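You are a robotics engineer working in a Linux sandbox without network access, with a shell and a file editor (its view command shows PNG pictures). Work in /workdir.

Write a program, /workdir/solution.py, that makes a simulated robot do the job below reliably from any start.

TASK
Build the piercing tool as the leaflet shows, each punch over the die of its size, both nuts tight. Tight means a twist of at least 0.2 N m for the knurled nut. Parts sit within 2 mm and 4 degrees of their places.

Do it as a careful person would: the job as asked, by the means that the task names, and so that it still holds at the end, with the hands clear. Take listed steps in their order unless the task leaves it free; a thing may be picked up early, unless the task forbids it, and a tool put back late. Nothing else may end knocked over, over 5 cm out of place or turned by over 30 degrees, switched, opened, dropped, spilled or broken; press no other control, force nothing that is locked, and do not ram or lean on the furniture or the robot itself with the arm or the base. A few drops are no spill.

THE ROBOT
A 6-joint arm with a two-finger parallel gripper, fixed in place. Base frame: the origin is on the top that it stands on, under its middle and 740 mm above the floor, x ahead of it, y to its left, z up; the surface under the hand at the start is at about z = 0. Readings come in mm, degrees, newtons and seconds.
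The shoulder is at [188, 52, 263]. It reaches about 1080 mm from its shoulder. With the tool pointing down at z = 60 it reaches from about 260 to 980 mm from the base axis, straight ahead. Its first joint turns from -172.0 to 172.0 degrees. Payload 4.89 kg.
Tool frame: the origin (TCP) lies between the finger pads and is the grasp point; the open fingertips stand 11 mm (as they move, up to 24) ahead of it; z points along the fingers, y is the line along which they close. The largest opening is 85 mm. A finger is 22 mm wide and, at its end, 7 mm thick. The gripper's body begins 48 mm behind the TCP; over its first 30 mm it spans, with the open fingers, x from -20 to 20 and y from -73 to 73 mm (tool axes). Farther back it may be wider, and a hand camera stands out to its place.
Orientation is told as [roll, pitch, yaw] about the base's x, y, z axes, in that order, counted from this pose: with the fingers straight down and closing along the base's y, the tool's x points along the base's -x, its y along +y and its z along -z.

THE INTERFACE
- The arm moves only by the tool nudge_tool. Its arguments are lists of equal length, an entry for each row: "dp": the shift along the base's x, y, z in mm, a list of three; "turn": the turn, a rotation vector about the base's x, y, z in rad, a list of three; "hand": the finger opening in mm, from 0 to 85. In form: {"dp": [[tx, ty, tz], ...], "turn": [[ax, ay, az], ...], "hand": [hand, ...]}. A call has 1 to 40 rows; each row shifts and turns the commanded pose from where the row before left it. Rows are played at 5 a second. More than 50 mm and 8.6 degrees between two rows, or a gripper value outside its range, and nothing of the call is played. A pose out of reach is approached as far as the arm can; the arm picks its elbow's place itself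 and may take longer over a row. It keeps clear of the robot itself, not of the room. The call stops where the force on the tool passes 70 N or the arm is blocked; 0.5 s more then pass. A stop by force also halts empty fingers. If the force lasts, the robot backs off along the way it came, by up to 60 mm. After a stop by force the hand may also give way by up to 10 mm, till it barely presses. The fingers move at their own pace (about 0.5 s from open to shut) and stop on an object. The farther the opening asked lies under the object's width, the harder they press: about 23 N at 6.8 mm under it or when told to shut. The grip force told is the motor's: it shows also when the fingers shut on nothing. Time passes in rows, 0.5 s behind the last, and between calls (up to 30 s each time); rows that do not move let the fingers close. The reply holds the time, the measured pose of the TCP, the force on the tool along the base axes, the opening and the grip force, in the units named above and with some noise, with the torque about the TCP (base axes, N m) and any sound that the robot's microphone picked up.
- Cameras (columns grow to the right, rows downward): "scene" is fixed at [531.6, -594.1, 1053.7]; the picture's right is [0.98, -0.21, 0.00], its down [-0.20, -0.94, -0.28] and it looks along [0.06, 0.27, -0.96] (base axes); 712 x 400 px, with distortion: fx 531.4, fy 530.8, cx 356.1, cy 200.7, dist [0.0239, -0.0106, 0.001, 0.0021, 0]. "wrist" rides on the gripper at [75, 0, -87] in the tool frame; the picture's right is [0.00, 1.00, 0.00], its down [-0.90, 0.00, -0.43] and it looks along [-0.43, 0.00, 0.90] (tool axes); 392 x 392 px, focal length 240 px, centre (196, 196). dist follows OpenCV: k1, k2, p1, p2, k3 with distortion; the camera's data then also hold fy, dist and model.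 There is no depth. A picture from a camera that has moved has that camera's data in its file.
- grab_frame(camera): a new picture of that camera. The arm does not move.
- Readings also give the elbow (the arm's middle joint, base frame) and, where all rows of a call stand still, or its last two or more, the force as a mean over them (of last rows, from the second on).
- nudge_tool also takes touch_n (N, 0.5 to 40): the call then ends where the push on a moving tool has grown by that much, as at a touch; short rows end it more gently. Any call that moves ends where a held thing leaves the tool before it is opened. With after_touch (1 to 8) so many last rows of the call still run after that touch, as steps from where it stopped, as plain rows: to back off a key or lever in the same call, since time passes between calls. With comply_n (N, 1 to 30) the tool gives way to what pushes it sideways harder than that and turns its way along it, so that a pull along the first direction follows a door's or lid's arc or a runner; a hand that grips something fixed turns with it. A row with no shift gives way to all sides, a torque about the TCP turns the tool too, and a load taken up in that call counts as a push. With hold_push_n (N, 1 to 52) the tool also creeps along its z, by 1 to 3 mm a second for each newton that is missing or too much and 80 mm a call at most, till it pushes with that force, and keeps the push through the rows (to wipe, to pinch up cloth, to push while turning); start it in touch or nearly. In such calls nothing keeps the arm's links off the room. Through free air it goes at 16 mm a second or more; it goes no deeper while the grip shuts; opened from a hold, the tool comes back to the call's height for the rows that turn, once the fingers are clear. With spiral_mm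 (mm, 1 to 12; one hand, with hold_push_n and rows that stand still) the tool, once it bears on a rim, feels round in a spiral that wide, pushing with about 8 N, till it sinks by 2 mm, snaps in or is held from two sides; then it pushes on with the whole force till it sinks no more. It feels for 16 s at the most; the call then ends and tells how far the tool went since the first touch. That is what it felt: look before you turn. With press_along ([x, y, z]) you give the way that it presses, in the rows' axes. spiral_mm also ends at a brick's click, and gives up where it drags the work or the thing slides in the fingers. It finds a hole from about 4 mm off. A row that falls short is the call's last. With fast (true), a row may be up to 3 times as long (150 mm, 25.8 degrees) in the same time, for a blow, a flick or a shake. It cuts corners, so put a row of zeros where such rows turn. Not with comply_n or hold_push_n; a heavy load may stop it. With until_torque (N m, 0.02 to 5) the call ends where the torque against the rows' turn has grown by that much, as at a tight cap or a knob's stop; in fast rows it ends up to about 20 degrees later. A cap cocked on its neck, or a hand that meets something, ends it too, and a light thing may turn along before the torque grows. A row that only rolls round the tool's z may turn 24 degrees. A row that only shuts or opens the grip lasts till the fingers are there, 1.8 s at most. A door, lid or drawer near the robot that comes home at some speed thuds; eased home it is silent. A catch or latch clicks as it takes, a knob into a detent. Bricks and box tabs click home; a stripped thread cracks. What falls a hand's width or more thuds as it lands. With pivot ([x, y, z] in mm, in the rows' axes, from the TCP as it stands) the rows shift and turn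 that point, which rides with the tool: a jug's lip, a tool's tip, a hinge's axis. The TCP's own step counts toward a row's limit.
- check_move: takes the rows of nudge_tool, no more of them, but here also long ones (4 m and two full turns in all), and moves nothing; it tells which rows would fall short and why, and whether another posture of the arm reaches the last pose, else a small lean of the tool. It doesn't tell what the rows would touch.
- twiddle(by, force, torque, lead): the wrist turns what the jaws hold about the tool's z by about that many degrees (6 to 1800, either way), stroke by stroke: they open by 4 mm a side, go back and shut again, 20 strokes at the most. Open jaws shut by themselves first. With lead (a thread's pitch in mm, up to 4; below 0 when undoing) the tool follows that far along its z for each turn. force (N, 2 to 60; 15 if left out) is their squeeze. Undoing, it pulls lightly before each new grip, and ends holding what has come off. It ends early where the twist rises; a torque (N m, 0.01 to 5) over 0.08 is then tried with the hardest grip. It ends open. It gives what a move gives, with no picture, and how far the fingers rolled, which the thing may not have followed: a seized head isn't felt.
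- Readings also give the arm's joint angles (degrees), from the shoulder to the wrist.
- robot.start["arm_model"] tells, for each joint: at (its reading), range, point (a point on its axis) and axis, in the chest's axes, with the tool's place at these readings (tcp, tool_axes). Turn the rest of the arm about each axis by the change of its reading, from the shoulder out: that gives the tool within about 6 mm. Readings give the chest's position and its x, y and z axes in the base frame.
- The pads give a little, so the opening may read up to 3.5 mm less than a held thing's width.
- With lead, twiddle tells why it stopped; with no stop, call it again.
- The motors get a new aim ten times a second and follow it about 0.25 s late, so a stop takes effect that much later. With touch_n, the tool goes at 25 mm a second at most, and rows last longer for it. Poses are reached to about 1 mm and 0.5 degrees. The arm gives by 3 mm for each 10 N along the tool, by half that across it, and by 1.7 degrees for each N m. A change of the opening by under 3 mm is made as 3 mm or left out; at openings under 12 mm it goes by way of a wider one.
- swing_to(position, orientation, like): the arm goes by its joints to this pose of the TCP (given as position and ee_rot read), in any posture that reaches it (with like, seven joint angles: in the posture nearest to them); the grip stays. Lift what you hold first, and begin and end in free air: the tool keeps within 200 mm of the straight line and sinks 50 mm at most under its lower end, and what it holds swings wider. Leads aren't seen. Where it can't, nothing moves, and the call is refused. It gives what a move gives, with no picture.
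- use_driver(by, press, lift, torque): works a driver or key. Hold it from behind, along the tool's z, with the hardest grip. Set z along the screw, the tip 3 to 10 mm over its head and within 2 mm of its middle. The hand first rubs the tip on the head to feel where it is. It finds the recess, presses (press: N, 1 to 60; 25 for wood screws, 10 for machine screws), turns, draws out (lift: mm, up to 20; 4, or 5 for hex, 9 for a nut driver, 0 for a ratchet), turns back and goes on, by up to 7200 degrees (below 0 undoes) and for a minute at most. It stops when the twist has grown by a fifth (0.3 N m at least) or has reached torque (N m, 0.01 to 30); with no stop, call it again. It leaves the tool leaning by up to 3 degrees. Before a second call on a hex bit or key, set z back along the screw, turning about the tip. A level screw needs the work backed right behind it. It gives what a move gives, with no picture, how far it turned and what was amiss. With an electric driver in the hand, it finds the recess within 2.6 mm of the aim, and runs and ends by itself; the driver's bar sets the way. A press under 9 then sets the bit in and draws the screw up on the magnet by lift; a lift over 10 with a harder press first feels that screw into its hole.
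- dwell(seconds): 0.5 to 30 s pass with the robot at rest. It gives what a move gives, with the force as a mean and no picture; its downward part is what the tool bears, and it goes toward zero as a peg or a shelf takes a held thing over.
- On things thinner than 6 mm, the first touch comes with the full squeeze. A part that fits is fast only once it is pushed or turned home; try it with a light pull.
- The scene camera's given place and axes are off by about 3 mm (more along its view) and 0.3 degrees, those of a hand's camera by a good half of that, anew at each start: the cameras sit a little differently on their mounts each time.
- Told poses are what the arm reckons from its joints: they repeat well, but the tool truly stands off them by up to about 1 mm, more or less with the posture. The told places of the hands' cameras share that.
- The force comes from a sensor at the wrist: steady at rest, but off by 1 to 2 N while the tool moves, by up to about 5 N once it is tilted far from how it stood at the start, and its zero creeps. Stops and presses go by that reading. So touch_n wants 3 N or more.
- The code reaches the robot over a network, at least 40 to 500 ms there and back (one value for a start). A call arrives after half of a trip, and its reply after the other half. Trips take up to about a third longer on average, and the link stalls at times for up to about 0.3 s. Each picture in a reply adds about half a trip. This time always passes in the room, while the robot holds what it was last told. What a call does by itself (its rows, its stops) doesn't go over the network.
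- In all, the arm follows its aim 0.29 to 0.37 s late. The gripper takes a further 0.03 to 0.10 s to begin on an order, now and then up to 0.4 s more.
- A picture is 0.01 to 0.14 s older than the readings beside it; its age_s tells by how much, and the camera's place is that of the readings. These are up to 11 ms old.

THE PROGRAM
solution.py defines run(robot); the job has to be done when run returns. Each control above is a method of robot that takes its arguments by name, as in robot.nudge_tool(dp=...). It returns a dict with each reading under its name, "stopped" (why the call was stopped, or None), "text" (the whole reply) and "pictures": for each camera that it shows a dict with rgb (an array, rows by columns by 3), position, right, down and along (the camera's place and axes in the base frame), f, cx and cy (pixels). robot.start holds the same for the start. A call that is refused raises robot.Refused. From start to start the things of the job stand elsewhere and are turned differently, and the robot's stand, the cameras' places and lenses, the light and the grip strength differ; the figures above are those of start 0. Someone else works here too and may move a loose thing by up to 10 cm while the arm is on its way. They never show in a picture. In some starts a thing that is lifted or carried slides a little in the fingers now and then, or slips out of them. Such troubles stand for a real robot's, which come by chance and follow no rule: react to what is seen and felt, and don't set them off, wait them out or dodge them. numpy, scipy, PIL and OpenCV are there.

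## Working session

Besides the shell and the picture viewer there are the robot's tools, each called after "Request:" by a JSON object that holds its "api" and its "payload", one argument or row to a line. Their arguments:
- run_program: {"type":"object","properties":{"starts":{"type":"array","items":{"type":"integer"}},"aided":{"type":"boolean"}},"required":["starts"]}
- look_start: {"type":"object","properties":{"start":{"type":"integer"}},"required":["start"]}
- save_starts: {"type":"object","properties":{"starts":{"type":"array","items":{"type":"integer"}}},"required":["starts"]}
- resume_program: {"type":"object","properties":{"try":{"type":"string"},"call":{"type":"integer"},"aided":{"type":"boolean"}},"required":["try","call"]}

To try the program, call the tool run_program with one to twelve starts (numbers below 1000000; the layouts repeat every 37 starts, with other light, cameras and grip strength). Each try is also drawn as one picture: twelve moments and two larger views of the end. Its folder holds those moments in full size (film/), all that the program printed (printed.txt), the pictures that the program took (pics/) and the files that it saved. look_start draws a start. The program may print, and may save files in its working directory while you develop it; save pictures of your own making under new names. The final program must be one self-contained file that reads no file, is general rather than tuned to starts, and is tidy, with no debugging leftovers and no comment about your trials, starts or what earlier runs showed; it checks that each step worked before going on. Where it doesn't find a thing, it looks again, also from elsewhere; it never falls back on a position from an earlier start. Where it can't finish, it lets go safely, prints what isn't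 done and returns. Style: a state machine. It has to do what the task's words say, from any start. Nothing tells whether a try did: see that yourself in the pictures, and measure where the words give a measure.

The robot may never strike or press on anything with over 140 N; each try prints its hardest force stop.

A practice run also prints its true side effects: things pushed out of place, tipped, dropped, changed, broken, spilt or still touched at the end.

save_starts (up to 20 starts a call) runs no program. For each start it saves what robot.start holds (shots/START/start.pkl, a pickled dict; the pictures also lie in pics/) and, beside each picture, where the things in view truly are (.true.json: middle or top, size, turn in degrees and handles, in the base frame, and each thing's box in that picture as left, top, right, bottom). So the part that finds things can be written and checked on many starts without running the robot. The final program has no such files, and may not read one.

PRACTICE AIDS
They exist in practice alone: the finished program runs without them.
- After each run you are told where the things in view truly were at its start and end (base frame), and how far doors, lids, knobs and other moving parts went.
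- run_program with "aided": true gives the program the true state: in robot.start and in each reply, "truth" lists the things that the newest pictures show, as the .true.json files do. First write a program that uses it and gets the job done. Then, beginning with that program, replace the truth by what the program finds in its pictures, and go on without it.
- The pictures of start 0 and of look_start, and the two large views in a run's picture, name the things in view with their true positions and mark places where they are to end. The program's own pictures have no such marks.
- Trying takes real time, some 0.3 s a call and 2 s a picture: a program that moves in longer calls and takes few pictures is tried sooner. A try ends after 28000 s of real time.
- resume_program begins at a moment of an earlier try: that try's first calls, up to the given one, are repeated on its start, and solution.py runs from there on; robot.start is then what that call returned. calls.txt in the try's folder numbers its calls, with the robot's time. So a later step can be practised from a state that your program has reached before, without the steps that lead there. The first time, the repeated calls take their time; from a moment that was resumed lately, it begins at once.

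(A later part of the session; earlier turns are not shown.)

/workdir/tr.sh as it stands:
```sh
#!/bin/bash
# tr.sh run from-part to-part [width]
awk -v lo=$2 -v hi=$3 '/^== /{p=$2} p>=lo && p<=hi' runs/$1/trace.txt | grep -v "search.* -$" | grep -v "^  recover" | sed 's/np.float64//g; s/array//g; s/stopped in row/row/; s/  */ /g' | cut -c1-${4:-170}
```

```bash
cd /workdir && ls && cat build.sh && wc -l src/*.py && cat src/c_bench.py
```

```text
base_dev.py
build.sh
core.py
dev.py
ed.py
mkres.py
pics
py
runs
shots
solution.py
src
start0
t_arm.py
t_bars.py
t_cal.py
t_checks.py
t_dbg.py
t_drag.py
t_drops.py
t_fill.py
t_fix.py
t_flip.py
t_flip2.py
t_flip3.py
t_flip4.py
t_g.py
t_held.py
t_ih.py
t_ih2.py
t_inhand.py
t_ins.py
t_l3.py
t_l4.py
t_l5.py
t_l5b.py
t_leaf.py
t_leaf2.py
t_lf.py
t_lf2.py
t_lf3.py
t_lf4.py
t_lf5.py
t_lf6.py
t_lf7.py
t_lf8.py
t_lf9.py
t_look.py
t_ly.py
t_ly2.py
t_ly3.py
t_ly4.py
t_ly5.py
t_lying.py
t_lying2.py
t_margin.py
t_miss.py
t_n103.py
t_nut.py
t_nut2.py
t_nuts.py
t_pecks.py
t_pl.py
t_plan.py
t_pp.py
t_pp2.py
t_r.py
t_reg.py
t_reg2.py
t_set.py
t_set2.py
t_set3.py
t_set4.py
t_sg.py
t_show.py
t_slides.py
t_slips.py
t_st.py
t_stray.py
t_sweep.py
t_tight.py
t_tune.py
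t_way.py
t_way2.py
t_why.py
tmp
tr.sh
#!/bin/bash
cd /workdir
cat src/[a-y]_*.py > core.py
cp core.py solution.py
for h in "$@"; do cat src/zz_$h.py >> solution.py; done
   350 src/a_head.py
   336 src/b_vision.py
   298 src/c_bench.py
   304 src/d_arm.py
   214 src/e_grips.py
   569 src/f_job.py
    78 src/zz_dev.py
    35 src/zz_drop.py
    36 src/zz_dropp.py
    25 src/zz_far.py
    38 src/zz_leaf.py
    84 src/zz_mech.py
    29 src/zz_probe.py
     7 src/zz_quick.py
    34 src/zz_resume.py
    56 src/zz_survey.py
  2493 total


# ---------------------------------------------------------------- what is where

@dataclass(eq=False)
class Thing:
    """A shape at a pose, with how well the pictures bear that out."""

    shape: object
    pose: np.ndarray
    score: float = 0.0

    @property
    def solids(self):
        return placed(self.shape.solids, self.pose)

    @property
    def middle(self):
        return apply(self.pose, (0, 0, self.shape.height / 2))

    @property
    def floor(self):
        return min(solid.hull()[:, 2].min() for solid in self.solids)

    @property
    def ceiling(self):
        return max(solid.hull()[:, 2].max() for solid in self.solids)


def solids_of(things):
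    return [solid for thing in things for solid in thing.solids]


# How far a pose may be off, along (mm) and about (degrees) its three axes
LEVEL = (6, 6, 0.05, 0.02, 0.02, 5)
RESTING = (6, 6, 5, 6, 3, 5)
SEATED = (1.0, 1.0, 0.1, 0.05, 0.05, 0.4)
ON_STUD = (0.4, 0.4, 1.0, 0.05, 0.05, 0.4)
GRIPPED = (0.15, 0.15, 0.4, 0.05, 0.6, 0.05)
SLID = (0.2, 0.15, 2.0, 0.05, 3.0, 0.05)
SURE, FOUND, SITS, LOST = 0.54, 0.42, 0.33, 0.2
COLLAR_SHOWS = 1.2      # a nut on its head has all the edges of an upright one, and more to match


def showing(views, shape, pose, others):
    """The few views that show the shape best."""
    views = [view for view in views if (np.abs(view.project(pose[:3, 3]) / view.size - 0.5) < 0.6).all()]
    merit = [outline(shape, pose, view, others)[2] * view.scale(pose[:3, 3]) for view in views]
    return [views[k] for k in np.argsort(merit)[::-1][:3] if merit[k] > 0.45 * max(merit)]


def judged(shape, pose, views, others):
    scores, shares = np.array([agreement(shape, pose, view, others) for view in views]).T
    return Thing(shape, pose, float(scores @ shares / max(shares.sum(), 0.6)))


def borne_out(thing, views, others):
    """The thing, marked down where its colour or, if it lies, the grain of its surface is wrong."""
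    if isinstance(thing.shape, (Turned, Plate)):
        finish, lengthwise = max(likeness(thing.shape, thing.pose, view, others) for view in views)
        thing.score *= ramp(finish, 0.1, 0.45)
        if abs(thing.pose[2, 2]) < 0.3:
            thing.score *= ramp(-lengthwise if isinstance(thing.shape, Coil) else lengthwise, -0.6, 0.1)
    if thing.shape is NUT and thing.pose[2, 2] < -0.7:
        thing.score *= COLLAR_SHOWS
    return thing


def stands_out(thing, view, bare):
    """How well its finish fills a round thing's mantle and ends at its rim (0 to 1), judged by the bare pixels."""
    faces = [Solid.rod(radius, z, z) for radius, *ends in thing.shape.sections for z in ends]
    mantle = view.cover(thing.solids, -0.5) & ~view.cover(placed(faces, thing.pose))
    rim = view.cover(thing.solids, 5) & ~view.cover(thing.solids, 1.5)
    finish = view.colour(thing.shape.finish) * bare
    inside, outside = (finish[mask].sum() / max(bare[mask].sum(), 1) for mask in (mantle, rim))
    return bare[mantle].sum() / max(mantle.sum(), 1) * ramp(inside - 3 * outside, 0.55, 0.9)


def located(thing, views, slack, others):
    """The thing as the views show it, close to its pose."""
    pose = fit(thing.shape, thing.pose, views, slack, others)
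    return borne_out(judged(thing.shape, pose, views, others), views, others)


def settle(shape, pose, views, others, slack, reach):
    """The thing that fits the views best within reach of that pose, either way round."""
    views = showing(views, shape, pose, others)
    if not views:
        return Thing(shape, pose)
    ways = spun(pose, (0, 180) if isinstance(shape, Plate) else (0,))
    ways = [slide(shape, way, views[0], reach, others)[1] for way in ways]
    if isinstance(shape, Turned):
        basis = shift(*Thing(shape, ways[0]).middle)
        ways = [fit(shape, ways[0], views, slack, others, basis, (2.5, 2, 1.5))]
    else:
        ways = [fit(shape, way, views, slack, others, reaches=(5, 4, 3, 2, 1.5)) for way in ways]
    return borne_out(best(judged(shape, way, views, others) for way in ways), views, others)


def best(things):
    return max(things, key=lambda thing: thing.score, default=None)


def find_fixture(shape, views, centre, reach, others=()):
    """The best match for something that stands level on the bench, or None."""
    plan = Plan(views, centre, reach, shape.height, 4.0, others)
    found = best(settle(shape, pose, views, others, LEVEL, 20) for pose in find_flat(shape, plan))
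    return found if found and found.score > 0.7 * FOUND else None


def lined_up(leaflet, views):
    """The leaflet's pose, moved along it to where its lower corners stand out from the bench."""
    xs = np.arange(-500, 501, 5.0)
    strip = apply(leaflet.pose @ LEAFLET.board, [(x, y, 0) for y in range(15, 80, 15) for x in xs])
    votes = sum(view.sees(strip) * (view.sample(view.colour("print"), view.project(strip))[0] - 0.5) for view in views)
    profile = np.repeat([-1, 1, 0.3, 1, -1], [8, 8, 69, 8, 8])
    return leaflet.pose @ shift(xs[np.convolve(votes.reshape(-1, len(xs)).sum(0), profile, "same").argmax()])


def in_hand(held, tool, view, pushed):
    """The held thing anew, in the tool's frame: as it was gripped, unless the view shows that it slid.

    Unless it was pushed, it can only have slid down.
    """
    def refined(pose, slack):
        return judged(shape, fit(shape, pose, [view], slack, basis=pad), [view], ())

    shape, level = held.shape, unit(np.cross(tool[:3, 1], UP))
    pad = frame(np.c_[level, np.cross(UP, level), UP], apply(tool, (0, 0, fingertip(shape.width) - 5)))
    slides = [(sink, tilt) for sink in np.arange(-9 if pushed else -1.5, 12, 1.5) for tilt in range(-18, 19, 3)]
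    slides += [(sink, side * tilt) for sink in (-3, 0, 3) for side in (-1, 1) for tilt in range(21, 100, 4)]
    guesses = [pad @ shift(z=-sink) @ turn("y", tilt) @ inverse(pad) @ tool @ held.pose for sink, tilt in slides]
    guesses.sort(key=lambda pose: -agreement(shape, pose, view)[0])
    kept, slid = refined(tool @ held.pose, GRIPPED), best(refined(pose, SLID) for pose in guesses[:5])
    change = max(angle(slid.pose[:3, 2], kept.pose[:3, 2]), np.linalg.norm(slid.middle - kept.middle))
    need = 0.1 + kept.score * np.interp(change, (2, 5, 15, 45), (1, 1.35, 1.35, 2))
    found = slid if slid.score > max(need, 0.8 * FOUND) else kept
    return Thing(shape, inverse(tool) @ found.pose, found.score)


def fallen(shape, view, plan_at, level, others):
    """The likeliest poses of a round part that has come to rest anyhow on that level."""
    blobs = find_blobs(shape.finish, plan_at(level + min(shape.height, 25)))
    poses = [moved(way, view.along_sight(blob, level + share * shape.height) * (1, 1, 0) + level * UP)
             for blob in blobs for way, share in ((np.eye(4), 0.9), (shape.flipped, 0.4))[:2 if shape.neck else 1]]
    yaws = range(0, 360, 15) if shape.height < 40 else [way + off for way in (0, 180) for off in range(-6, 7, 3)]
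    for spot in find_flat(shape, plan_at(level + shape.radius), 4):
        for ways in (half @ fall for fall in shape.falls for half in np.split(spun(spot, yaws), 2)):
            matches = [slide(shape, way, view, 4, others) for way in ways]
            matches = [borne_out(Thing(shape, pose, merit), [view], others) for merit, pose in matches]
            poses += [thing.pose for thing in sorted(matches, key=lambda thing: -thing.score)[:2]]
    return poses


def propped(shape, pose, view, others, levels):
    """The likeliest poses of a plate that shows about there, level or leaning, with its foot on one of the levels."""
    leans = [turn("x", roll) for roll in (-28, -14, 0, 14, 28)] + [turn("y", pitch) for pitch in (-16, -8, 8, 16)]
    seen, matches = Thing(shape, pose).middle, []
    for way, level in product([pose @ lean for lean in leans], levels):
        plate = Thing(shape, way)
        way = moved(way, view.along_sight(seen, level + plate.middle[2] - plate.floor) - plate.middle)
        matches += [slide(shape, either, view, 8, others) for either in spun(way, (0, 180))]
    return [way for _, way in sorted(matches, key=lambda match: -match[0])[:3]]


class Bench:
    """What is known of the bench: its fixtures, the loose parts and the tool built so far."""

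    def __init__(self):
        self.fixtures, self.loose, self.built = [], [], []
        self.sought = None      # the shape that is needed now
        self.mistaken = []      # where it seemed to be, but could not be had

    @property
    def things(self):
        return self.fixtures + self.loose + self.built

    def solids(self, *without):
        return solids_of(thing for thing in self.things if thing not in without)

    def candidates(self, shape):
        return [thing for thing in self.loose if thing.shape is shape]

    def doubts(self, thing):
        return sum(np.linalg.norm(thing.middle - spot) < 12 for spot in self.mistaken)

    def forget(self, thing):
        self.loose = [other for other in self.loose if other is not thing]
        self.mistaken.append(thing.middle)

    def in_the_way(self, thing):
        """Whether a loose thing lies on the tool."""
        return self.built[0].solids[0].distance(thing.middle * (1, 1, 0) + UP) < 5

    def update(self, views, centre, reach, astray=False):
        """Find anew the loose parts within reach of the centre; if astray, the sought one may lie anyhow."""
        def inside(thing):
            return thing.solids[0].distance(np.r_[centre[:2], thing.middle[2]]) < reach

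        def in_sight(thing):
            share = max(outline(thing.shape, thing.pose, view, self.solids(thing))[2] for view in views)
            return share > (0.3 if thing.shape is self.sought and np.linalg.norm(thing.middle - centre) < 5 else 0.6)

        earlier = [thing for thing in self.loose if inside(thing) and in_sight(thing)]
        self.loose = [thing for thing in self.loose if thing not in earlier]
        for matches in (self.plates(views, centre, reach, earlier, astray), self.in_holder(views),
                        self.turned(views, centre, reach, earlier, astray)):
            self.accept(list(filter(inside, matches)), views)

    def plates(self, views, centre, reach, earlier, astray):
        fixed = solids_of(self.built + [thing for thing in self.fixtures if thing.shape is not RAILS])
        plan = Plan(views, centre, reach + 110, 15.0, 4.0, fixed)
        for shape in filter(self.wanted, PLATES):
            poses = find_flat(shape, plan)
            if astray and shape is self.sought:
                poses += [way for pose in poses for way in propped(shape, pose, views[0], fixed, [0])]
                poses += self.on_tool(views[0], centre, reach, fixed)
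            for pose in [thing.pose for thing in earlier if thing.shape is shape] + poses:
                yield settle(shape, pose, views, fixed, RESTING, 8)

    def on_tool(self, view, centre, reach, fixed):
        """Poses in which the sought plate may lie on the tool, or lean on it."""
        bolster, shape = self.built[0], self.sought
        if bolster.solids[0].distance(centre) > reach:
            return []
        top = max(thing.ceiling for thing in self.built)
        spots = [pose for z in (0.4 * top, 0.9 * top)
                 for pose in find_flat(shape, Plan([view], bolster.middle, 220, z, 4.0), 1)]
        return [way for pose in spots for way in propped(shape, pose, view, fixed, np.linspace(0, top, 8))]

    def in_holder(self, views):
        for holder in self.fixtures:
            for x, diameter in HOLDER.holes * (holder.shape is HOLDER):
                for shape in filter(self.wanted, (PILLAR, *PUNCHES)):
                    if 0 < diameter - 2 * shape.sections[0][0] < 3:
                        pose = shift(*apply(holder.pose, (x, 0, HOLDER_FLOOR)))
                        yield settle(shape, pose, views, self.solids(), LEVEL, 2)

    def turned(self, views, centre, reach, earlier, astray):
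        known = self.solids()
        guesses = [(thing.shape, thing.pose) for thing in earlier if thing.shape in TURNED]
        for view in views:
            plan = Plan([view], view.along_sight(view.eye + view.camera[:3, 2], 15), 330, 15.0, 2.0, known)
            for finish in ("steel", "yellow"):
                for blob in find_blobs(finish, plan):
                    for shape in (shape for shape in TURNED if shape.finish == finish and self.wanted(shape)):
                        pose = shift(*view.along_sight(blob, 0.9 * shape.height)[:2])
                        if not any(other is shape and apart(guess, pose) < 5 for other, guess in guesses):
                            guesses.append((shape, pose))
        if self.sought is NUT:
            guesses += [(shape, pose @ shape.flipped) for shape, pose in guesses]
        if astray and self.sought in TURNED:
            guesses += [(self.sought, pose) for pose in self.strays(views[0], centre, reach)]
        for shape, pose in guesses:
            if np.linalg.norm(Thing(shape, pose).middle[:2] - centre[:2]) < reach + 30:
                thing = settle(shape, pose, views, known, LEVEL, 7 if abs(pose[2, 2]) > 0.9 else 2)
                if shape.finish == "steel" and pose[2, 2] < 0.9:
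                    thing.score += 0.2 * stands_out(thing, views[0], views[0].bare(known)) - 0.06
                yield thing

    def strays(self, view, centre, reach):
        """Poses in which the sought round part may lie on the bench, or on top of a plate."""
        shape, known = self.sought, self.solids()
        poses = fallen(shape, view, lambda z: Plan([view], centre, reach + 50, z, 1.5, known), 0, known)
        for plate in (thing for thing in self.things if thing.shape in (BOLSTER, *PLATES)):
            level, body = apply(plate.pose, plate.shape.height * UP)[2], plate.solids[0]
            if body.distance(np.r_[centre[:2], level]) < reach:
                for pose in fallen(shape, view, lambda z: TopPlan(view, plate, z, self.things), level, known):
                    if body.distance(np.r_[Thing(shape, pose).middle[:2], level]) < 3:
                        poses.append(pose)
        return poses

    def wanted(self, shape):
        """How many parts of that shape are still to be built in."""
        return sum(seat.shape is shape for seat in SEATS[len(self.built) - 1:])

    def need(self, thing):
        """The score that a match has to reach.

        Spare ones have to be sure.  The sought one gets the benefit of the doubt, unless it was mistaken there before.
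        """
        spare = len(self.candidates(thing.shape)) >= self.wanted(thing.shape)
        doubts = self.doubts(thing) - 1 if thing.shape is self.sought else 0
        return FOUND - 0.1 * isinstance(thing.shape, Coil) + 0.12 * spare + 0.07 * doubts

    def accept(self, things, views):
        """Take in the best matches that lie neither in nor behind others."""
        fixed, known = solids_of(self.built), len(self.loose)
        for thing in sorted(things, key=lambda thing: self.need(thing) - thing.score):
            if isinstance(thing.shape, Plate) and any(other.shape is thing.shape for other in self.loose[known:]):
                continue
            need = self.need(thing)
            others = solids_of(self.loose)
            apart_by = min(4, thing.shape.height / 4)
            if thing.score > need and all(solid.distance(thing.middle) > apart_by for solid in others + fixed):
                shown = showing(views, thing.shape, thing.pose, others)
                if shown and judged(thing.shape, thing.pose, shown, others).score > 0.8 * need:
                    self.loose.append(thing)
```

```bash
cd /workdir && cat src/f_job.py
```

```text
# ---------------------------------------------------------------- the job

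SWEEP = [(x, y, 10) for k, x in enumerate((-300, -110, 80, 270, 450)) for y in (-150, 30, 190)[::1 if k % 2 else -1]]
STAGE = [(x, y, 0) for x in range(-200, 340, 20) for y in range(-150, 170, 20)]
AROUND = [(0, 0, 10), (80, 0, 10), (0, 80, 10), (-80, 0, 10), (0, -80, 10)]
PECKS = [[(0, 0), (1, 0), (-1, 0), (0, 1), (0, -1)],
         [(0, 0), (1, 1), (-1, -1), (-1, 1), (1, -1)],
         [(0, 0), (2, 0), (-2, 0), (0, 2), (0, -2)]]
HIGH = 290.0
AIM_GAP = 20.0
HOME = 3.2
TWISTS = (0.3, 0.26, 0.23, 0.23, 0.21)
NUT_HOME = 98.8
PATIENCE = 24


class Job:
    """The state machine: each state is a method that returns the next state."""

    def __init__(self, robot):
        self.arm, self.bench = Arm(robot), Bench()
        self.resume, self.setbacks = self.find_bolster, 0
        self.views = []                 # the pictures of the first look round
        self.leaflet_home = None        # where the leaflet stood, if it has been slid aside
        self.part = self.grip = None    # the loose part that is being fetched, and how
        self.tried = []                 # the tool poses at which it was tried before
        self.last_seen = {}             # where to look first for a part of each shape
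        self.spots = []                 # what is left of the search that is going on
        self.held = None                # the part in the hand, in the tool's frame
        self.place = None               # the pose in which it is to be put down
        self.misses = 0                 # how often it failed to go there since it was picked
        self.felt_home = False          # whether it was felt to reach its seat before it was let go
        self.slack_nuts = []            # the nuts that are still to be tightened, the next one last

    def run(self):
        """Whatever cuts a state short, be it a setback or a refused call, leads to recovery and a new try."""
        state = self.find_bolster
        while state and self.setbacks < PATIENCE:
            try:
                state = state()
            except Exception as trouble:
                print(f"{state.__name__}: {trouble}")
                self.setbacks += 1
                state = self.recover
        if state:
            self.give_up()

    def begin(self, state):
        """Go on to a new step, to which later setbacks return."""
        self.resume, self.setbacks = state, 0
        return state

    # What the states share

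    @property
    def bolster(self):
        return self.bench.built[0]

    @property
    def leaflet(self):
        return self.bench.fixtures[0]

    @property
    def seat(self):
        return SEATS[len(self.bench.built) - 1]

    @property
    def host(self):
        return next(thing for thing in self.bench.built if thing.shape is self.seat.host)

    @property
    def seat_pose(self):
        x, y, _ = apply(self.host.pose, (self.seat.x, 0, self.host.shape.height))
        return frame(self.host.pose[:3, :3], (x, y, self.bolster.pose[2, 3] + self.seat.z))

    @property
    def carried(self):
        """The held part in the base frame."""
        return Thing(self.held.shape, self.arm.pose @ self.held.pose)

    def over_seat(self):
        return np.linalg.norm((self.carried.middle - self.seat_pose[:3, 3])[:2]) < 25

    def gripping(self, shape):
        return self.arm.reading["grip_force"] > 5 and -4 < self.arm.opening - shape.width < 2.5

    def look_at(self, target, distance, floor=TRAVEL_GAP, roll=None):
        """A picture of the target, taken with the empty hand above the floor; None if out of reach."""
        arm, obstacles = self.arm, self.bench.solids()
        arm.hand = OPEN
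        poses = vantages(np.array(target, float), distance, arm.roll if roll is None else roll)
        poses = [pose for pose in poses[room(poses, OPEN, obstacles) > 14] if underside(pose, OPEN) > floor]
        return None if arm.travel(poses[:8], obstacles) is None else arm.look()

    def refit_host(self, view, others=()):
        """Take the host's place from the view, which shares the arm's small errors of the moment."""
        others = [*self.bench.solids(self.host), *others]
        seen = located(self.host, [view], SEATED, others)
        if agreement(seen.shape, seen.pose, view, others)[0] > FOUND:
            self.host.pose = seen.pose

    def sitting(self, place, view):
        """The part that is due, if the view shows it in that place."""
        seen = located(Thing(self.seat.shape, place), [view], SEATED, self.bench.solids())
        need = SITS if self.felt_home else SURE - 0.1 * isinstance(seen.shape, Coil)
        return seen if seen.score > need and apart(seen.pose, place) < 2.5 else None

    def give_over(self, part):
        """The part could not be had where it seemed to be."""
        self.bench.forget(part)
        if not self.spots:
            self.last_seen[part.shape] = part.middle

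    def hover_over(self, tools, height):
        """Take the empty hand over the first of the tool poses that can be reached; tell which."""
        arm, obstacles = self.arm, self.bench.solids()
        index = arm.travel([hover(tool, arm.hand, height, obstacles) for tool in tools], obstacles, (), tools)
        if index is None:
            raise Setback("there is no clear way for the hand")
        return index

    def lift(self, height):
        self.arm.go(straight(self.arm.pose, moved(self.arm.pose, height * UP), DRAW), rest=0)

    def withdraw(self, height):
        """Draw the hand up till it is clear of that height."""
        arm = self.arm
        arm.go(straight(arm.pose, hover(arm.pose, max(arm.hand, arm.opening), height, self.bench.solids())))

    def lift_free(self):
        """Lift the held part off what it rests on, or out of its seat."""
        self.lift(max((self.seat.mouth + AIM_GAP if self.over_seat() else DRAW) - self.carried.floor, 0))

    def carry(self, places, offsets):
        """Take the held part to one of the offsets from the first place that can be reached."""
        options = [(place, offset) for place in places for offset in offsets]
        tools = [place @ inverse(self.held.pose) for place, _ in options]
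        goals = [moved(tool, offset) for tool, (_, offset) in zip(tools, options)]
        index = self.arm.travel(goals, self.bench.solids(), load_of(self.held.solids), tools)
        if index is None:
            self.misses += 1
            raise Setback(f"there is no clear way with the {self.held.shape.name}")
        self.place = options[index][0]

    def descend(self, place, steps, **options):
        """Lower the held part by these steps, steering its foot toward the line over the place."""
        shifts = np.outer(steps, -UP)
        shifts[0, :2] = 0.6 * (place - self.carried.pose)[:2, 3]
        self.arm.play(shifts, **options)
        if not self.gripping(self.held.shape):
            raise Setback(f"the {self.held.shape.name} left the hand")

    def lower(self, place, push):
        """Lower the held part till it bears on something; tell how far above the place that is."""
        heights = [self.carried.pose[2, 3] - place[2, 3]]
        while heights[-1] > -6:
            heights.append(heights[-1] - (1.2 if heights[-1] < 10 or len(heights) < 7 else 5))
        self.descend(place, -np.diff(heights), touch_n=push)
        return self.carried.pose[2, 3] - place[2, 3]

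    def poise(self, place, height):
        """Bring the held part over the place, and from there down to that height."""
        arm = self.arm
        tool = place @ inverse(self.held.pose)
        over = moved(tool, max(arm.pose[2, 3] - tool[2, 3], height + 8) * UP)
        arm.go(straight(arm.pose, over) + straight(over, moved(tool, (height + 5) * UP)), rest=2)
        self.descend(place, [2.5, 2.5], rest=2)

    def let_go(self):
        """Open the hand and draw it up to where it can look at the part."""
        arm, part = self.arm, self.carried
        self.held, self.last_seen[part.shape] = None, part.middle
        arm.set_hand(max(arm.opening, part.shape.width + NARROW))
        self.lift(DRAW)
        arm.hand = part.shape.width + 24
        self.withdraw(part.ceiling + 15)

    def slide_leaflet(self, place):
        """Slide the leaflet to that place by its upper edge, and see where it then stands."""
        arm, leaflet, before = self.arm, self.leaflet, self.leaflet.pose
        grip = LEAFLET.grips[sum(drawbacks(pose @ LEAFLET.grips, OPEN, ()) for pose in (before, place)).argmin()]
        arm.hand = OPEN
        self.hover_over([before @ grip], leaflet.ceiling)
        arm.go(straight(arm.pose, before @ grip), touch_n=6)
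        arm.set_hand(0, rest=4)
        arm.follow(straight(arm.pose, place @ grip, 10), touch_n=10)
        leaflet.pose = moved(before, (arm.pose - before @ grip)[:3, 3] * (1, 1, 0))
        arm.set_hand(OPEN)
        self.withdraw(leaflet.ceiling)
        view = self.look_at(leaflet.pose[:3, 3], 500, HIGH)
        seen = view and best(settle(LEAFLET, pose, [view.silhouette()], (), LEVEL, 12)
                             for pose in [before, *straight(before, leaflet.pose, 20)])
        if not seen or seen.score < FOUND:
            raise Setback("the leaflet is not to be seen")
        leaflet.pose = seen.pose
        self.setbacks += 1

    # Getting to know the bench

    def find_bolster(self):
        arm = self.arm
        self.bench = Bench()
        arm.go(straight(arm.pose, raised(arm.pose, HIGH + 45, OPEN, ())))
        scene = arm.look("scene")
        centre = scene.along_sight(scene.eye + scene.camera[:3, 2], 0)
        targets = [pose[:3, 3] for pose in find_flat(BOLSTER, Plan([scene], centre, 700, BOLSTER.height, 4.0))]
        targets += [apply(turn("z", bearing), (600, 0, 0)) for bearing in range(-120, 121, 30)]
        for target in targets:
            view = self.look_at(target, 430, HIGH)
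            bolster = view and find_fixture(BOLSTER, [view], target, 250)
            if bolster and bolster.score > FOUND:
                self.bench.built, self.views = [bolster], [scene, view]
                return self.find_leaflet
        raise Setback("the bolster is not to be seen")

    def find_leaflet(self):
        behind = apply(self.bolster.pose, (0, 300, 0))
        for x in (0, -160, 160):
            self.views += filter(None, [self.look_at(apply(self.bolster.pose, (x, 230, 0)), 500, HIGH)])
            guesses = [find_fixture(LEAFLET, [view], behind, 400, self.bolster.solids) for view in self.views]
            leaflet = best(settle(LEAFLET, lined_up(guess, self.views), self.views[1:], (), LEVEL, 10)
                           for guess in guesses if guess and angle(guess.pose[:3, 1], self.bolster.pose[:3, 1]) < 60)
            if leaflet and leaflet.score > 0.55:
                break
        if not leaflet:
            raise Setback("the leaflet is not to be seen")
        self.bench.fixtures = [leaflet]
        return self.calibrate

    def calibrate(self):
        rolls = np.linspace(140, -140, 5) * np.sign(self.arm.roll)
        views = [self.look_at(self.bolster.middle, distance, 100, roll)
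                 for distance, roll in zip((230, 280, 230, 280, 230), rolls)]
        self.views = [view for view in views if view]
        if len(self.views) < 3:
            raise Setback("there are too few views of the bolster")
        guess = settle(BOLSTER, self.bolster.pose, self.views, (), LEVEL, 6)
        self.bolster.pose, self.arm.mount = calibrate(self.views, guess.pose)
        if judged(BOLSTER, self.bolster.pose, self.views, ()).score < 0.55:
            raise Setback("the views of the bolster do not agree")
        return self.begin(self.survey)

    def survey(self):
        bench, middle = self.bench, apply(self.bolster.pose, (70, 30, 0))
        self.views += filter(None, (self.look_at(apply(self.bolster.pose, spot), 290, 110) for spot in SWEEP))
        leaflet = settle(LEAFLET, self.leaflet.pose, [view.silhouette() for view in self.views], (), LEVEL, 12)
        bench.fixtures = [leaflet if leaflet.score > SURE else self.leaflet]
        for shape in (HOLDER, RAILS):
            bench.fixtures += filter(None, [find_fixture(shape, self.views, middle, 560, bench.solids())])
        bench.update(self.views, middle, 560)
        return self.next_part

    # Fetching a part

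    def next_part(self):
        if len(self.bench.built) > len(SEATS):
            return self.begin(self.tighten)
        self.tried, self.spots, self.bench.sought, self.bench.mistaken = [], [], self.seat.shape, []
        return self.begin(self.approach)

    def approach(self):
        """Choose the best grip on a part of the wanted kind, and take the hand over it."""
        def cost(option):
            grip, part = option
            before = sum(apart(tool, grip.tool) < 15 and abs(tool[:3, 1] @ grip.tool[:3, 1]) > 0.9
                         for tool in self.tried)
            return grip.cost + 4 * before - 10 * min(part.score, 0.6) - 100 * bench.in_the_way(part)

        arm, bench, self.resume = self.arm, self.bench, self.approach
        parts = bench.candidates(self.seat.shape)
        if not parts:
            return self.search
        options = [(grip, part) for part in parts
                   for grip in grips(part, self.seat_pose, bench.solids(part), arm.roll)]
        for grip, part in sorted(options, key=cost)[:40]:
            arm.hand = grip.opening
            above = hover(grip.tool, grip.opening, part.ceiling, bench.solids())
            if arm.travel([above], bench.solids(), (), [grip.tool]) is not None:
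                self.part, self.grip = part, grip
                return self.sight
        self.part, self.spots = best(parts), []
        if bench.doubts(self.part) % 2:
            return self.make_way
        self.give_over(self.part)
        raise Setback(f"the {self.seat.shape.name} is out of reach")

    def sight(self):
        """Look at the part from over it, and set the grip by what is seen."""
        def change(tool):
            return max(apart(tool, grip.tool) / 10, angle(tool[:3, 2], grip.tool[:3, 2]) / 7,
                       angle(tool[:3, 1], grip.tool[:3, 1]) / 20)

        bench, grip, shape = self.bench, self.grip, self.part.shape
        bench.update([self.arm.look()], self.part.middle, 60, astray=self.setbacks > 0)
        in_part = inverse(self.part.pose) @ grip.tool
        for part in bench.candidates(shape):
            tool = min(part.pose @ shape.twins @ in_part, key=change)
            if change(tool) < 1 and np.isfinite(drawbacks(tool, grip.opening, bench.solids())[0]):
                self.part, grip.tool = part, tool
                return self.pick
        if not any(np.linalg.norm(part.middle - self.part.middle) < 12 for part in bench.candidates(shape)):
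            self.give_over(self.part)
        self.tried.append(grip.tool)
        raise Setback(f"the {shape.name} is not as it was")

    def search(self):
        """Look for the part where it was last seen, round that spot and then all over the bench."""
        bench, shape = self.bench, self.seat.shape
        if not self.spots:
            centre = self.last_seen.get(shape, self.bolster.middle) * (1, 1, 0)
            sweep = sorted(apply(self.bolster.pose, SWEEP), key=lambda spot: np.linalg.norm(spot - centre))
            self.spots = [*centre + AROUND, *sweep]
        spot = self.spots.pop(0)
        roll = (67 * self.setbacks + 40 * len(self.spots)) % 280 - 140 if self.setbacks > 3 else None
        view = self.look_at(spot, 270, 110, roll)
        if view:
            bench.update([view], spot, 140, astray=True)
        found = len(bench.candidates(shape))
        if found >= bench.wanted(shape) or found and len(self.spots) <= len(SWEEP):
            return self.approach
        if view and self.sitting(self.seat_pose, view):
            self.resume, self.place = self.check, self.seat_pose
            return self.check
        if not self.spots:
            self.setbacks, bench.mistaken = self.setbacks + 4, []
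            raise Setback(f"the {shape.name} is not to be seen")
        return self.search

    def make_way(self):
        """Slide the leaflet aside if that is what keeps the arm from the part."""
        others = self.bench.solids(self.leaflet, self.part)
        tools = [grip.tool for grip in grips(self.part, self.seat_pose, others, self.arm.roll)[:5]]
        places = [place for place in leaflet_places(self.leaflet, self.bolster, others + self.part.solids)
                  if tools and gaps(tools, OPEN, placed(LEAFLET.solids, place))[:, 0].max() > 15]
        if not places or places[0] is self.leaflet.pose:
            return self.drag
        if self.leaflet_home is None:
            self.leaflet_home = self.leaflet.pose
        self.slide_leaflet(places[0])
        return self.approach

    def drag(self):
        """Slide a part that leaves no room for a proper grip into the open."""
        arm, part, obstacles = self.arm, self.part, self.bench.solids(self.part)
        self.give_over(part)
        for pinch in (True, False) if can_pinch(part) else (False,):
            opening = part.shape.height + WIDE if pinch else max(part.shape.width - 30, 0)
            options = [(tool, step) for step in escapes(part, pinch, obstacles, self.bolster.middle)[:8]
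                       for tool in drags(part, pinch, opening, step, obstacles, arm.roll)[:3]]
            if options:
                break
        arm.hand = opening
        tool, step = options[self.hover_over([tool for tool, _ in options], part.ceiling)]
        self.last_seen[part.shape] = part.middle + step
        arm.go(straight(arm.pose, moved(tool, 7 * UP)), touch_n=6)
        touched = arm.play([-1.2 * UP] * (5 if pinch else 12), touch_n=4)
        if pinch:
            arm.set_hand(part.shape.height - 12, rest=4)
            arm.play([step / 10] * 10, rest=1, touch_n=10)
            arm.set_hand(opening)
        elif touched:
            arm.play([step / 30] * 30, rest=2, hold_push_n=18)
        self.lift(DRAW)
        self.setbacks += 1
        return self.search

    def pick(self):
        arm, grip, shape = self.arm, self.grip, self.part.shape
        near = moved(grip.tool, DRAW * UP)
        self.tried.append(grip.tool)
        arm.go([*straight(arm.pose, near), *straight(near, grip.tool)], touch_n=6)
        arm.set_hand(shape.width - 12, rest=4)
        if not self.gripping(shape):
            arm.set_hand(max(arm.opening + NARROW, grip.opening))
            self.bench.mistaken.append(self.part.middle)
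            raise Setback(f"the fingers missed the {shape.name}")
        off = apply(inverse(grip.tool), arm.pose[:3, 3]) * (1, 0, 1)
        self.held, self.misses, self.spots = Thing(shape, moved(grip.held, -off), self.part.score), 0, []
        self.bench.loose.remove(self.part)
        self.tried.pop()
        self.lift(DRAW)
        return self.aim if grip.direct else self.stage

    def stage(self):
        """Set the part down on a bare spot, where it can be taken with a better grip."""
        arm, obstacles, shape = self.arm, self.bench.solids(), self.held.shape
        spots = bare_spots(apply(self.bolster.pose, STAGE), shape, obstacles, arm.pose)
        self.carry(layings(self.held, spots, self.seat_pose, obstacles, arm.roll), [TRAVEL_GAP * UP])
        self.held = in_hand(self.held, arm.pose, arm.look(), self.misses > 0)
        if placings(self.held, [self.place], obstacles):
            self.poise(self.place, 35)
        if self.lower(self.place, 4) > 6 and self.held.score > SITS and self.misses <= len(PECKS):
            self.bench.fixtures.append(Thing(UNKNOWN, shift(*self.carried.middle[:2])))
            self.misses = len(PECKS) + 1
            raise Setback("the spot is not bare")
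        self.bench.loose.append(Thing(shape, self.place, FOUND))
        self.let_go()
        self.setbacks += 1
        return self.approach

    # Seating it

    def aim(self):
        """Hold the part over its seat, or a plate beside it, and see how both of them lie."""
        arm, seat, before = self.arm, self.seat, self.held
        ways = placings(before, self.seat_pose @ seat.shape.twins, self.bench.solids(), arm.roll)
        places = [place for place, _ in ways]
        if not places or self.misses >= len(PECKS):
            return self.stage
        aside = (-60, 60, 0) if isinstance(seat.shape, Plate) else (0,)
        self.carry(places, [y * self.bolster.pose[:3, 1] + (seat.mouth + AIM_GAP - seat.z) * UP for y in aside])
        view, twin = arm.look(), inverse(self.seat_pose) @ self.place
        if not self.gripping(seat.shape):
            raise Setback(f"the {seat.shape.name} left the hand")
        self.held = in_hand(before, arm.pose, view, self.misses > 0)
        self.refit_host(view, self.carried.solids)
        self.place = self.seat_pose @ twin
        if self.held.score < LOST or angle(self.held.pose[:3, 2], before.pose[:3, 2]) > 6 or not placings(
                self.held, [self.place], self.bench.solids()):
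            self.misses += 1
            return self.aim
        return self.insert

    def insert(self):
        """Lower the part into its seat; where it catches, try again a little to the side."""
        arm, seat = self.arm, self.seat
        across = unit(arm.pose[:3, 1] * (1, 1, 0))
        self.poise(self.place, seat.mouth + 3 - seat.z)
        for count, (x, y) in enumerate(PECKS[self.misses]):
            place = moved(self.place, x * np.cross(across, UP) + y * across)
            if count:
                arm.play([4 * UP, (place - self.carried.pose)[:3, 3] * (1, 1, 0)], rest=2)
            if self.lower(place, 7 if count else 7 + 4 * self.misses) < min(HOME, (seat.mouth - seat.z) / 3):
                return self.release
        self.misses += 1
        raise Setback(f"the {seat.shape.name} does not go home")

    def release(self):
        self.resume, self.felt_home = self.check, True
        self.let_go()
        return self.check

    def check(self):
        """See that the part sits in its seat; if it doesn't, it has to be found again."""
        bench, shape = self.bench, self.seat.shape
        for distance in (None, 240):
            view = self.look_at(self.place[:3, 3], distance) if distance else self.arm.look()
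            seen = view and self.sitting(self.place, view)
            if seen:
                self.refit_host(view, seen.solids)
                bench.built.append(Thing(shape, frame(self.seat_pose[:3, :3], seen.pose[:3, 3]), seen.score))
                self.felt_home = False
                return self.begin(self.run_down) if shape is NUT else self.next_part
        self.resume, self.felt_home = self.search, False
        raise Setback(f"the {shape.name} is not in its seat")

    # The nuts

    def screw(self, nut, degrees, torque):
        """Turn a nut on its stud by up to so much; tell the twist that it came up against, if any."""
        arm, bench = self.arm, self.bench
        arm.hand = NUT.width + WIDE
        tools = nut.pose @ NUT.twins @ grip_frame(NUT.width, NUT.holds[0])
        costs = drawbacks(tools, arm.hand, bench.solids(), arm.roll)
        tools = np.roll(tools[np.argsort(costs)[:np.isfinite(costs).sum()]], -3 * self.setbacks, 0)
        index = self.hover_over(tools, nut.ceiling + 15)
        view, others = arm.look(), bench.solids(nut)
        seen = located(Thing(NUT, slide(NUT, nut.pose, view, 6, others)[1]), [view], ON_STUD, others)
        if seen.score < SITS:
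            raise Setback("the nut is not to be seen on its stud")
        arm.go(straight(arm.pose, moved(tools[index], seen.middle - nut.middle)), touch_n=6)
        turned, twist, play = 0.0, 0.0, max(seen.pose[2, 3] - self.bolster.pose[2, 3] - NUT_HOME, 0)
        while degrees - turned > 20 and not twist:
            rolled, twist = arm.twiddle(min(degrees - turned, 1800), THREAD_PITCH, torque)
            turned += max(rolled, 20)
            nut.pose = moved(seen.pose, -min(turned / 360 * THREAD_PITCH, play) * UP)
        self.lift(DRAW)
        return twist

    def run_down(self):
        """Screw the nut nearly home; tightened alone, it would tip the backing plate."""
        nut = self.bench.built[-1]
        self.screw(nut, (nut.pose[2, 3] - self.bolster.pose[2, 3] - NUT_HOME - 0.7) / THREAD_PITCH * 360, TWISTS[0])
        self.slack_nuts = [thing for thing in self.bench.built if thing.shape is NUT] * 2
        return self.next_part

    def tighten(self):
        """Tighten the nuts by turns, twice each; where the fingers slip, ask for a twist that they can show."""
        nut = self.slack_nuts[-1]
        twist = self.screw(nut, 720, TWISTS[min(self.setbacks, len(TWISTS) - 1)])
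        if twist < TWISTS[-1] or nut.pose[2, 3] - self.bolster.pose[2, 3] > NUT_HOME + 3:
            raise Setback("the nut is not tight yet")
        self.slack_nuts.pop()
        return self.begin(self.tighten if self.slack_nuts else self.square)

    def square(self):
        """Tightening twists the upper plates on the pillars; turn them back in line with the bolster."""
        arm, bench = self.arm, self.bench
        plate = next(thing for thing in bench.built if thing.shape is PUNCH_PLATE)
        view = self.look_at(plate.middle, 210)
        for thing in (self.bolster, plate) if view else ():
            thing.pose = fit(thing.shape, thing.pose, [view], LEVEL, bench.solids(thing))
        true = self.bolster.pose @ shift(z=PLATE_Z)
        ends = [(x, 0, 0) for x in PILLAR_X]
        if np.abs(apply(plate.pose, ends) - apply(true, ends))[:, :2].max() < 0.9 or self.setbacks > 2:
            return self.begin(self.tidy)
        grips = spun(np.eye(4), (0, 180)) @ grip_frame(PUNCH_PLATE.width, PUNCH_PLATE.holds[0])
        arm.hand = PUNCH_PLATE.width + WIDE
        grip = grips[self.hover_over(plate.pose @ grips, bench.built[-1].ceiling)]
        arm.go(straight(arm.pose, plate.pose @ grip), touch_n=6)
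        arm.set_hand(PUNCH_PLATE.width - 12, rest=4)
        for _ in range(2):
            arm.follow(straight(arm.pose, moved(true @ grip, (arm.pose - true @ grip)[2, 3] * UP)), rest=3)
        arm.set_hand(PUNCH_PLATE.width + WIDE)
        self.withdraw(bench.built[-1].ceiling)
        plate.pose = true
        self.setbacks += 1
        return self.square

    # Ending, well or not

    def recover(self):
        """Get the hand clear of the work, and take up the step again."""
        arm = self.arm
        arm.play([], rest=3)
        if not self.held:
            self.withdraw(max((thing.ceiling + 15 for thing in self.bench.loose + self.bench.built
                               if np.linalg.norm((thing.middle - arm.pose[:3, 3])[:2]) < 60), default=0))
            return self.resume
        if self.gripping(self.held.shape):
            self.lift_free()
            return self.aim
        self.resume, self.place = self.check if self.over_seat() else self.search, self.seat_pose
        self.let_go()
        return self.resume

    def leaflet_aside(self):
        return self.leaflet_home is not None and apart(self.leaflet.pose, self.leaflet_home) > 10

    def tidy(self):
        if not self.leaflet_aside():
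            return self.finish
        self.slide_leaflet(self.leaflet_home)
        return self.tidy

    def finish(self):
        self.withdraw(HIGH)
        print("The piercing tool is built and both nuts are tight.")

    def give_up(self):
        """Put down what is in the hand, get clear and say what is left to do."""
        left = [seat.shape.name for seat in SEATS[max(len(self.bench.built) - 1, 0):]]
        left += ["tightening the nuts"] if left or self.slack_nuts else []
        try:
            if self.held and self.gripping(self.held.shape):
                self.lift_free()
                self.stage()
            self.tidy()
            self.withdraw(HIGH)
        except Exception as trouble:
            print(f"give_up: {trouble}")
        left += ["putting the leaflet back"] if self.leaflet_aside() else []
        print("Not done:", ", ".join(left) or "the last checks")


def run(robot):
    Job(robot).run()
```

```bash
cd /workdir && cat t_sg.py t_pl.py; ls runs | tail -20; cat src/zz_dropp.py
```

```text
# usage: t_sg.py run:lo:hi -> why 'sight' refused: the grip is rebuilt from the hover pose
from dev import *; import core as C, sys
np.set_printoptions(precision=1,suppress=True,linewidth=200)
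for a in sys.argv[1:]:
    run,lo,hi=a.split(':')
    for e in [e for e in getlog(run) if int(lo)<=e['n']<=int(hi) and e['tag']=='sight']:
        arm,v,b,h=unpack(e); sh=b.sought; old=thing(e['part']); old=min(b.candidates(sh),key=lambda t:C.apart(t.pose,old.pose))
        seat=C.SEATS[len(b.built)-1]; gs=C.grips(old,b.built[0].pose@C.shift(seat.x,0,seat.z),b.solids(old),arm.roll)
        if not gs: print(e['n'],'no grips'); continue
        g=min(gs,key=lambda g:np.linalg.norm((g.tool-arm.pose)[:2,3])+20*np.abs((g.tool-arm.pose)[:3,:3]).sum()+0.01*g.cost)
        g0=C.gaps(g.tool,g.opening,b.solids()).min()
        b.update([v],old.middle,60,True); inp=C.inverse(old.pose)@g.tool
        def change(t): return max(C.apart(t,g.tool)/10,C.angle(t[:3,2],g.tool[:3,2])/7,C.angle(t[:3,1],g.tool[:3,1])/20)
        s=f"{e['n']} old {old.middle} {old.score:.2f} lean {C.angle(g.tool[:3,2],-C.UP):.0f} cost {g.cost:.1f} gap {g0:.1f}"
        for p in b.candidates(sh):
            t=min(p.pose@sh.twins@inp,key=change); s+=f" -> {p.middle} {p.score:.2f} change {change(t):.1f} gap {C.gaps(t,g.opening,b.solids()).min():.1f}"
        print(s,flush=True)
# usage: t_pl.py run:lo:hi ... -> the sought plate as found in each search/sight picture, against the truth
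from dev import *; import core as C, sys, time
np.set_printoptions(precision=1,suppress=True,linewidth=200)
ims=[]
for a in sys.argv[1:]:
    run,lo,hi=a.split(':'); L=[e for e in getlog(run) if int(lo)<=e['n']<=int(hi) and e['tag'] in ('search','sight') and e['cam']=='wrist']
    for e in L:
        arm,v,b,h=unpack(e); sh=b.sought
        T=[t for t in e['truth'] or [] if t['name']==sh.name]
        if not T or sh not in C.PLATES: continue
        c=np.array(T[0]['centre'],float); b.loose=[t for t in b.loose if t.shape is not sh]
        if not (np.abs(v.project(c)/v.size-0.5)<0.45).all(): continue
        seen=[]; acc=b.accept
        def spy(things,views): seen.extend(things); acc(things,views)
        b.accept=spy; t0=time.time(); b.update([v],c*(1,1,0)+10*C.UP,140,True); dt=time.time()-t0
        got=b.candidates(sh); best=got[0] if got else C.best(t for t in seen if t.shape is sh)
        s=f"{run[-8:]}:{e['n']} {sh.name} {c} yaw {T[0]['yaw']} tilt {T[0]['tilt']} t{dt:.1f} "
        if best:
            H=C.STUD_TOP if sh is C.PUNCH_PLATE else sh.height
            s+=f"{'OK' if got else '--'} {best.score:.2f} err {C.apply(best.pose,(0,0,H/2))-c} yaw {np.degrees(np.arctan2(best.pose[1,0],best.pose[0,0])):.0f} tilt {C.angle(best.pose[:3,2],C.UP):.0f}"
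            if got:
                seat=C.SEATS[len(b.built)-1]; g=C.grips(best,b.built[0].pose@C.shift(seat.x,0,seat.z),b.solids(best),0); s+=f" grips {len(g)} {[round(x.cost,1) for x in g[:1]]}"
        print(s,flush=True)
        r=130*v.scale(c); ims.append(cv2.resize(crop(draw(v,[(sh,best.pose)] if best else [],2),2,v.project(c),r),(320,320)))
if ims: sheet(ims[::len(ims)//16+1],4)
049_start170
049_start171
049_start172
049_start173
050_start164
051_start5
052_start16
052_start5
053_start16
053_start42
053_start5
053_start53
054_start1
054_start17
054_start2
054_start26
054_start28
054_start3
054_start7
054_start8

# test harness: lets go of the part now and then while it is carried, to exercise the recovery
import random
DROP_P = {True: 0.6, False: 0.0}
_carry = Job.carry
def carry(self, places, offsets):
    tap = self.arm.robot; key = len(self.bench.built)
    if 'rng' not in tap.__dict__: tap.rng = random.Random(int(sum(tap.start['position']) * 10) + int(tap.start['pictures']['scene']['rgb'].sum())); tap.done = set()
    first = key not in tap.done; tap.done.add(key)
    if not (first and tap.tag == 'aim' and tap.rng.random() < DROP_P[isinstance(self.held.shape, Plate)]):
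        return _carry(self, places, offsets)
    arm = self.arm; play = arm.play
    def dropping(shifts, turns=None, rest=0, **k):
        del arm.play
        n = tap.rng.randint(max(len(shifts) - 6, 1), len(shifts)); hand = arm.hand
        hands = [float(hand)] * n + [self.held.shape.width + 4.0] * 2
        rows = [[float(v) for v in r] for r in (list(shifts) + [[0, 0, 0]] * 2)[:n + 2]]; tr = [[float(v) for v in r] for r in (list(turns) + [[0, 0, 0]] * 2)[:n + 2]]
        arm.reading = tap.nudge_tool(dp=rows[-40:], turn=tr[-40:], hand=hands[-40:])
        arm.play([], rest=3)
        tap.say(f"  DROP {self.held.shape.name} row {n}/{len(shifts)} at {apply(inverse(self.bolster.pose), self.carried.middle)}")
        return 'the held thing left the tool (test)'
    arm.play = dropping
    try: _carry(self, places, offsets)
    finally: arm.__dict__.pop('play', None)
Job.carry = carry
PATIENCE = 14
_recover = Job.recover
def recover(self):
    tap = self.arm.robot
    if self.setbacks >= 11 and not self.held and self.resume in (self.approach, self.check) and self.seat.shape in (*BUSHES, *PUNCHES, NUT):
        tap.say('  SKIP', self.seat.shape.name); print('SKIP', self.seat.shape.name)
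        self.withdraw(120)
        self.bench.built.append(Thing(self.seat.shape, self.seat_pose)); self.spots = []
        return self.next_part
    return _recover(self)
Job.recover = recover
```

```bash
cd /workdir && cat runs/054_start8/printed.txt | tail -30; ./tr.sh 054_start8 0 2000 160 | grep -v 'check would' | grep -n -i -E 'sight|DROP' | tail -40
```

```text
pick: stopped in row 1: the held thing left the tool; the commanded pose is now the measured one
aim: the held thing left the tool (test)
approach: the die plate is out of reach
approach: the die plate is out of reach
aim: the held thing left the tool (test)
approach: the stripper plate is out of reach
sight: the stripper plate is not as it was
approach: the stripper plate is out of reach
sight: the stripper plate is not as it was
sight: the stripper plate is not as it was
sight: the stripper plate is not as it was
sight: the stripper plate is not as it was
sight: the stripper plate is not as it was
sight: the stripper plate is not as it was
sight: the stripper plate is not as it was
sight: the stripper plate is not as it was
sight: the stripper plate is not as it was
sight: the stripper plate is not as it was
Not done: stripper plate, die spring, die spring, punch plate, small punch, medium punch, large punch, backing plate, knurled nut, knurled nut, tightening the nuts
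6: sight #76-77 [ 750. -239.6 4.1] 0.69 err [ 0. 0.4 -0.4] tilt 0.0/0 lean 0 cost 0.0
12: sight #92-93 [ 795.2 -239.1 4.1] 0.71 err [ 0.2 0.9 -0.4] tilt 0.0/0 lean 0 cost 0.0
18: sight #108-109 [ 409.9 -360.7 -0. ] 0.63 err [ 0.9 0.3 -0.5] tilt 0.0/0 lean 0 cost 2.4
25: sight #126-127 [ 741.1 -413.6 -0. ] 0.67 err [ 0.1 0.4 -0.5] tilt 0.0/0 lean 0 cost 2.3
29: sight #139-140 [ 746.2 -410.8 -0. ] 0.67 err [ 0.2 0.2 -0.5] tilt 0.0/0 lean 0 cost 2.4
35: sight #155-156 [ 833.6 -422.7 -0. ] 0.71 err [ 0.6 0.3 -0.5] tilt 0.0/0 lean 0 cost 2.2
41: sight #171-172 [ 272. -299.3 10. ] 0.74 err [-0. 0.7 -0.5] tilt 0.5/0 lean 1 cost 1.5
42: DROP die plate row 10/11 at [ -0. -61. 115.1]
55: sight #207-208 [ 554.1 -361.5 22.1] 0.67 err [1.1 0.5 0.6] tilt 0.7/1 lean 20 cost 8.3
61: sight #223-224 [ 271. -444.5 9.7] 0.79 err [ 0. 0.5 -0.3] tilt 0.2/0 lean 0 cost 0.6
62: DROP stripper plate row 5/8 at [-32.5 -75. 111.2]
67: !! sight #244-245 t=340.8: the stripper plate is not as it was 
70: !! sight #254-255 t=357.2: the stripper plate is not as it was 
71: !! sight #259-260 t=365.3: the stripper plate is not as it was 
72: !! sight #264-265 t=372.6: the stripper plate is not as it was 
73: !! sight #269-270 t=379.7: the stripper plate is not as it was 
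74: !! sight #274-275 t=385.4: the stripper plate is not as it was 
75: !! sight #279-280 t=392.6: the stripper plate is not as it was 
76: !! sight #284-285 t=398.1: the stripper plate is not as it was 
77: !! sight #289-290 t=406.2: the stripper plate is not as it was 
78: !! sight #294-295 t=413.5: the stripper plate is not as it was 
79: !! sight #299-300 t=420.5: the stripper plate is not as it was 
```

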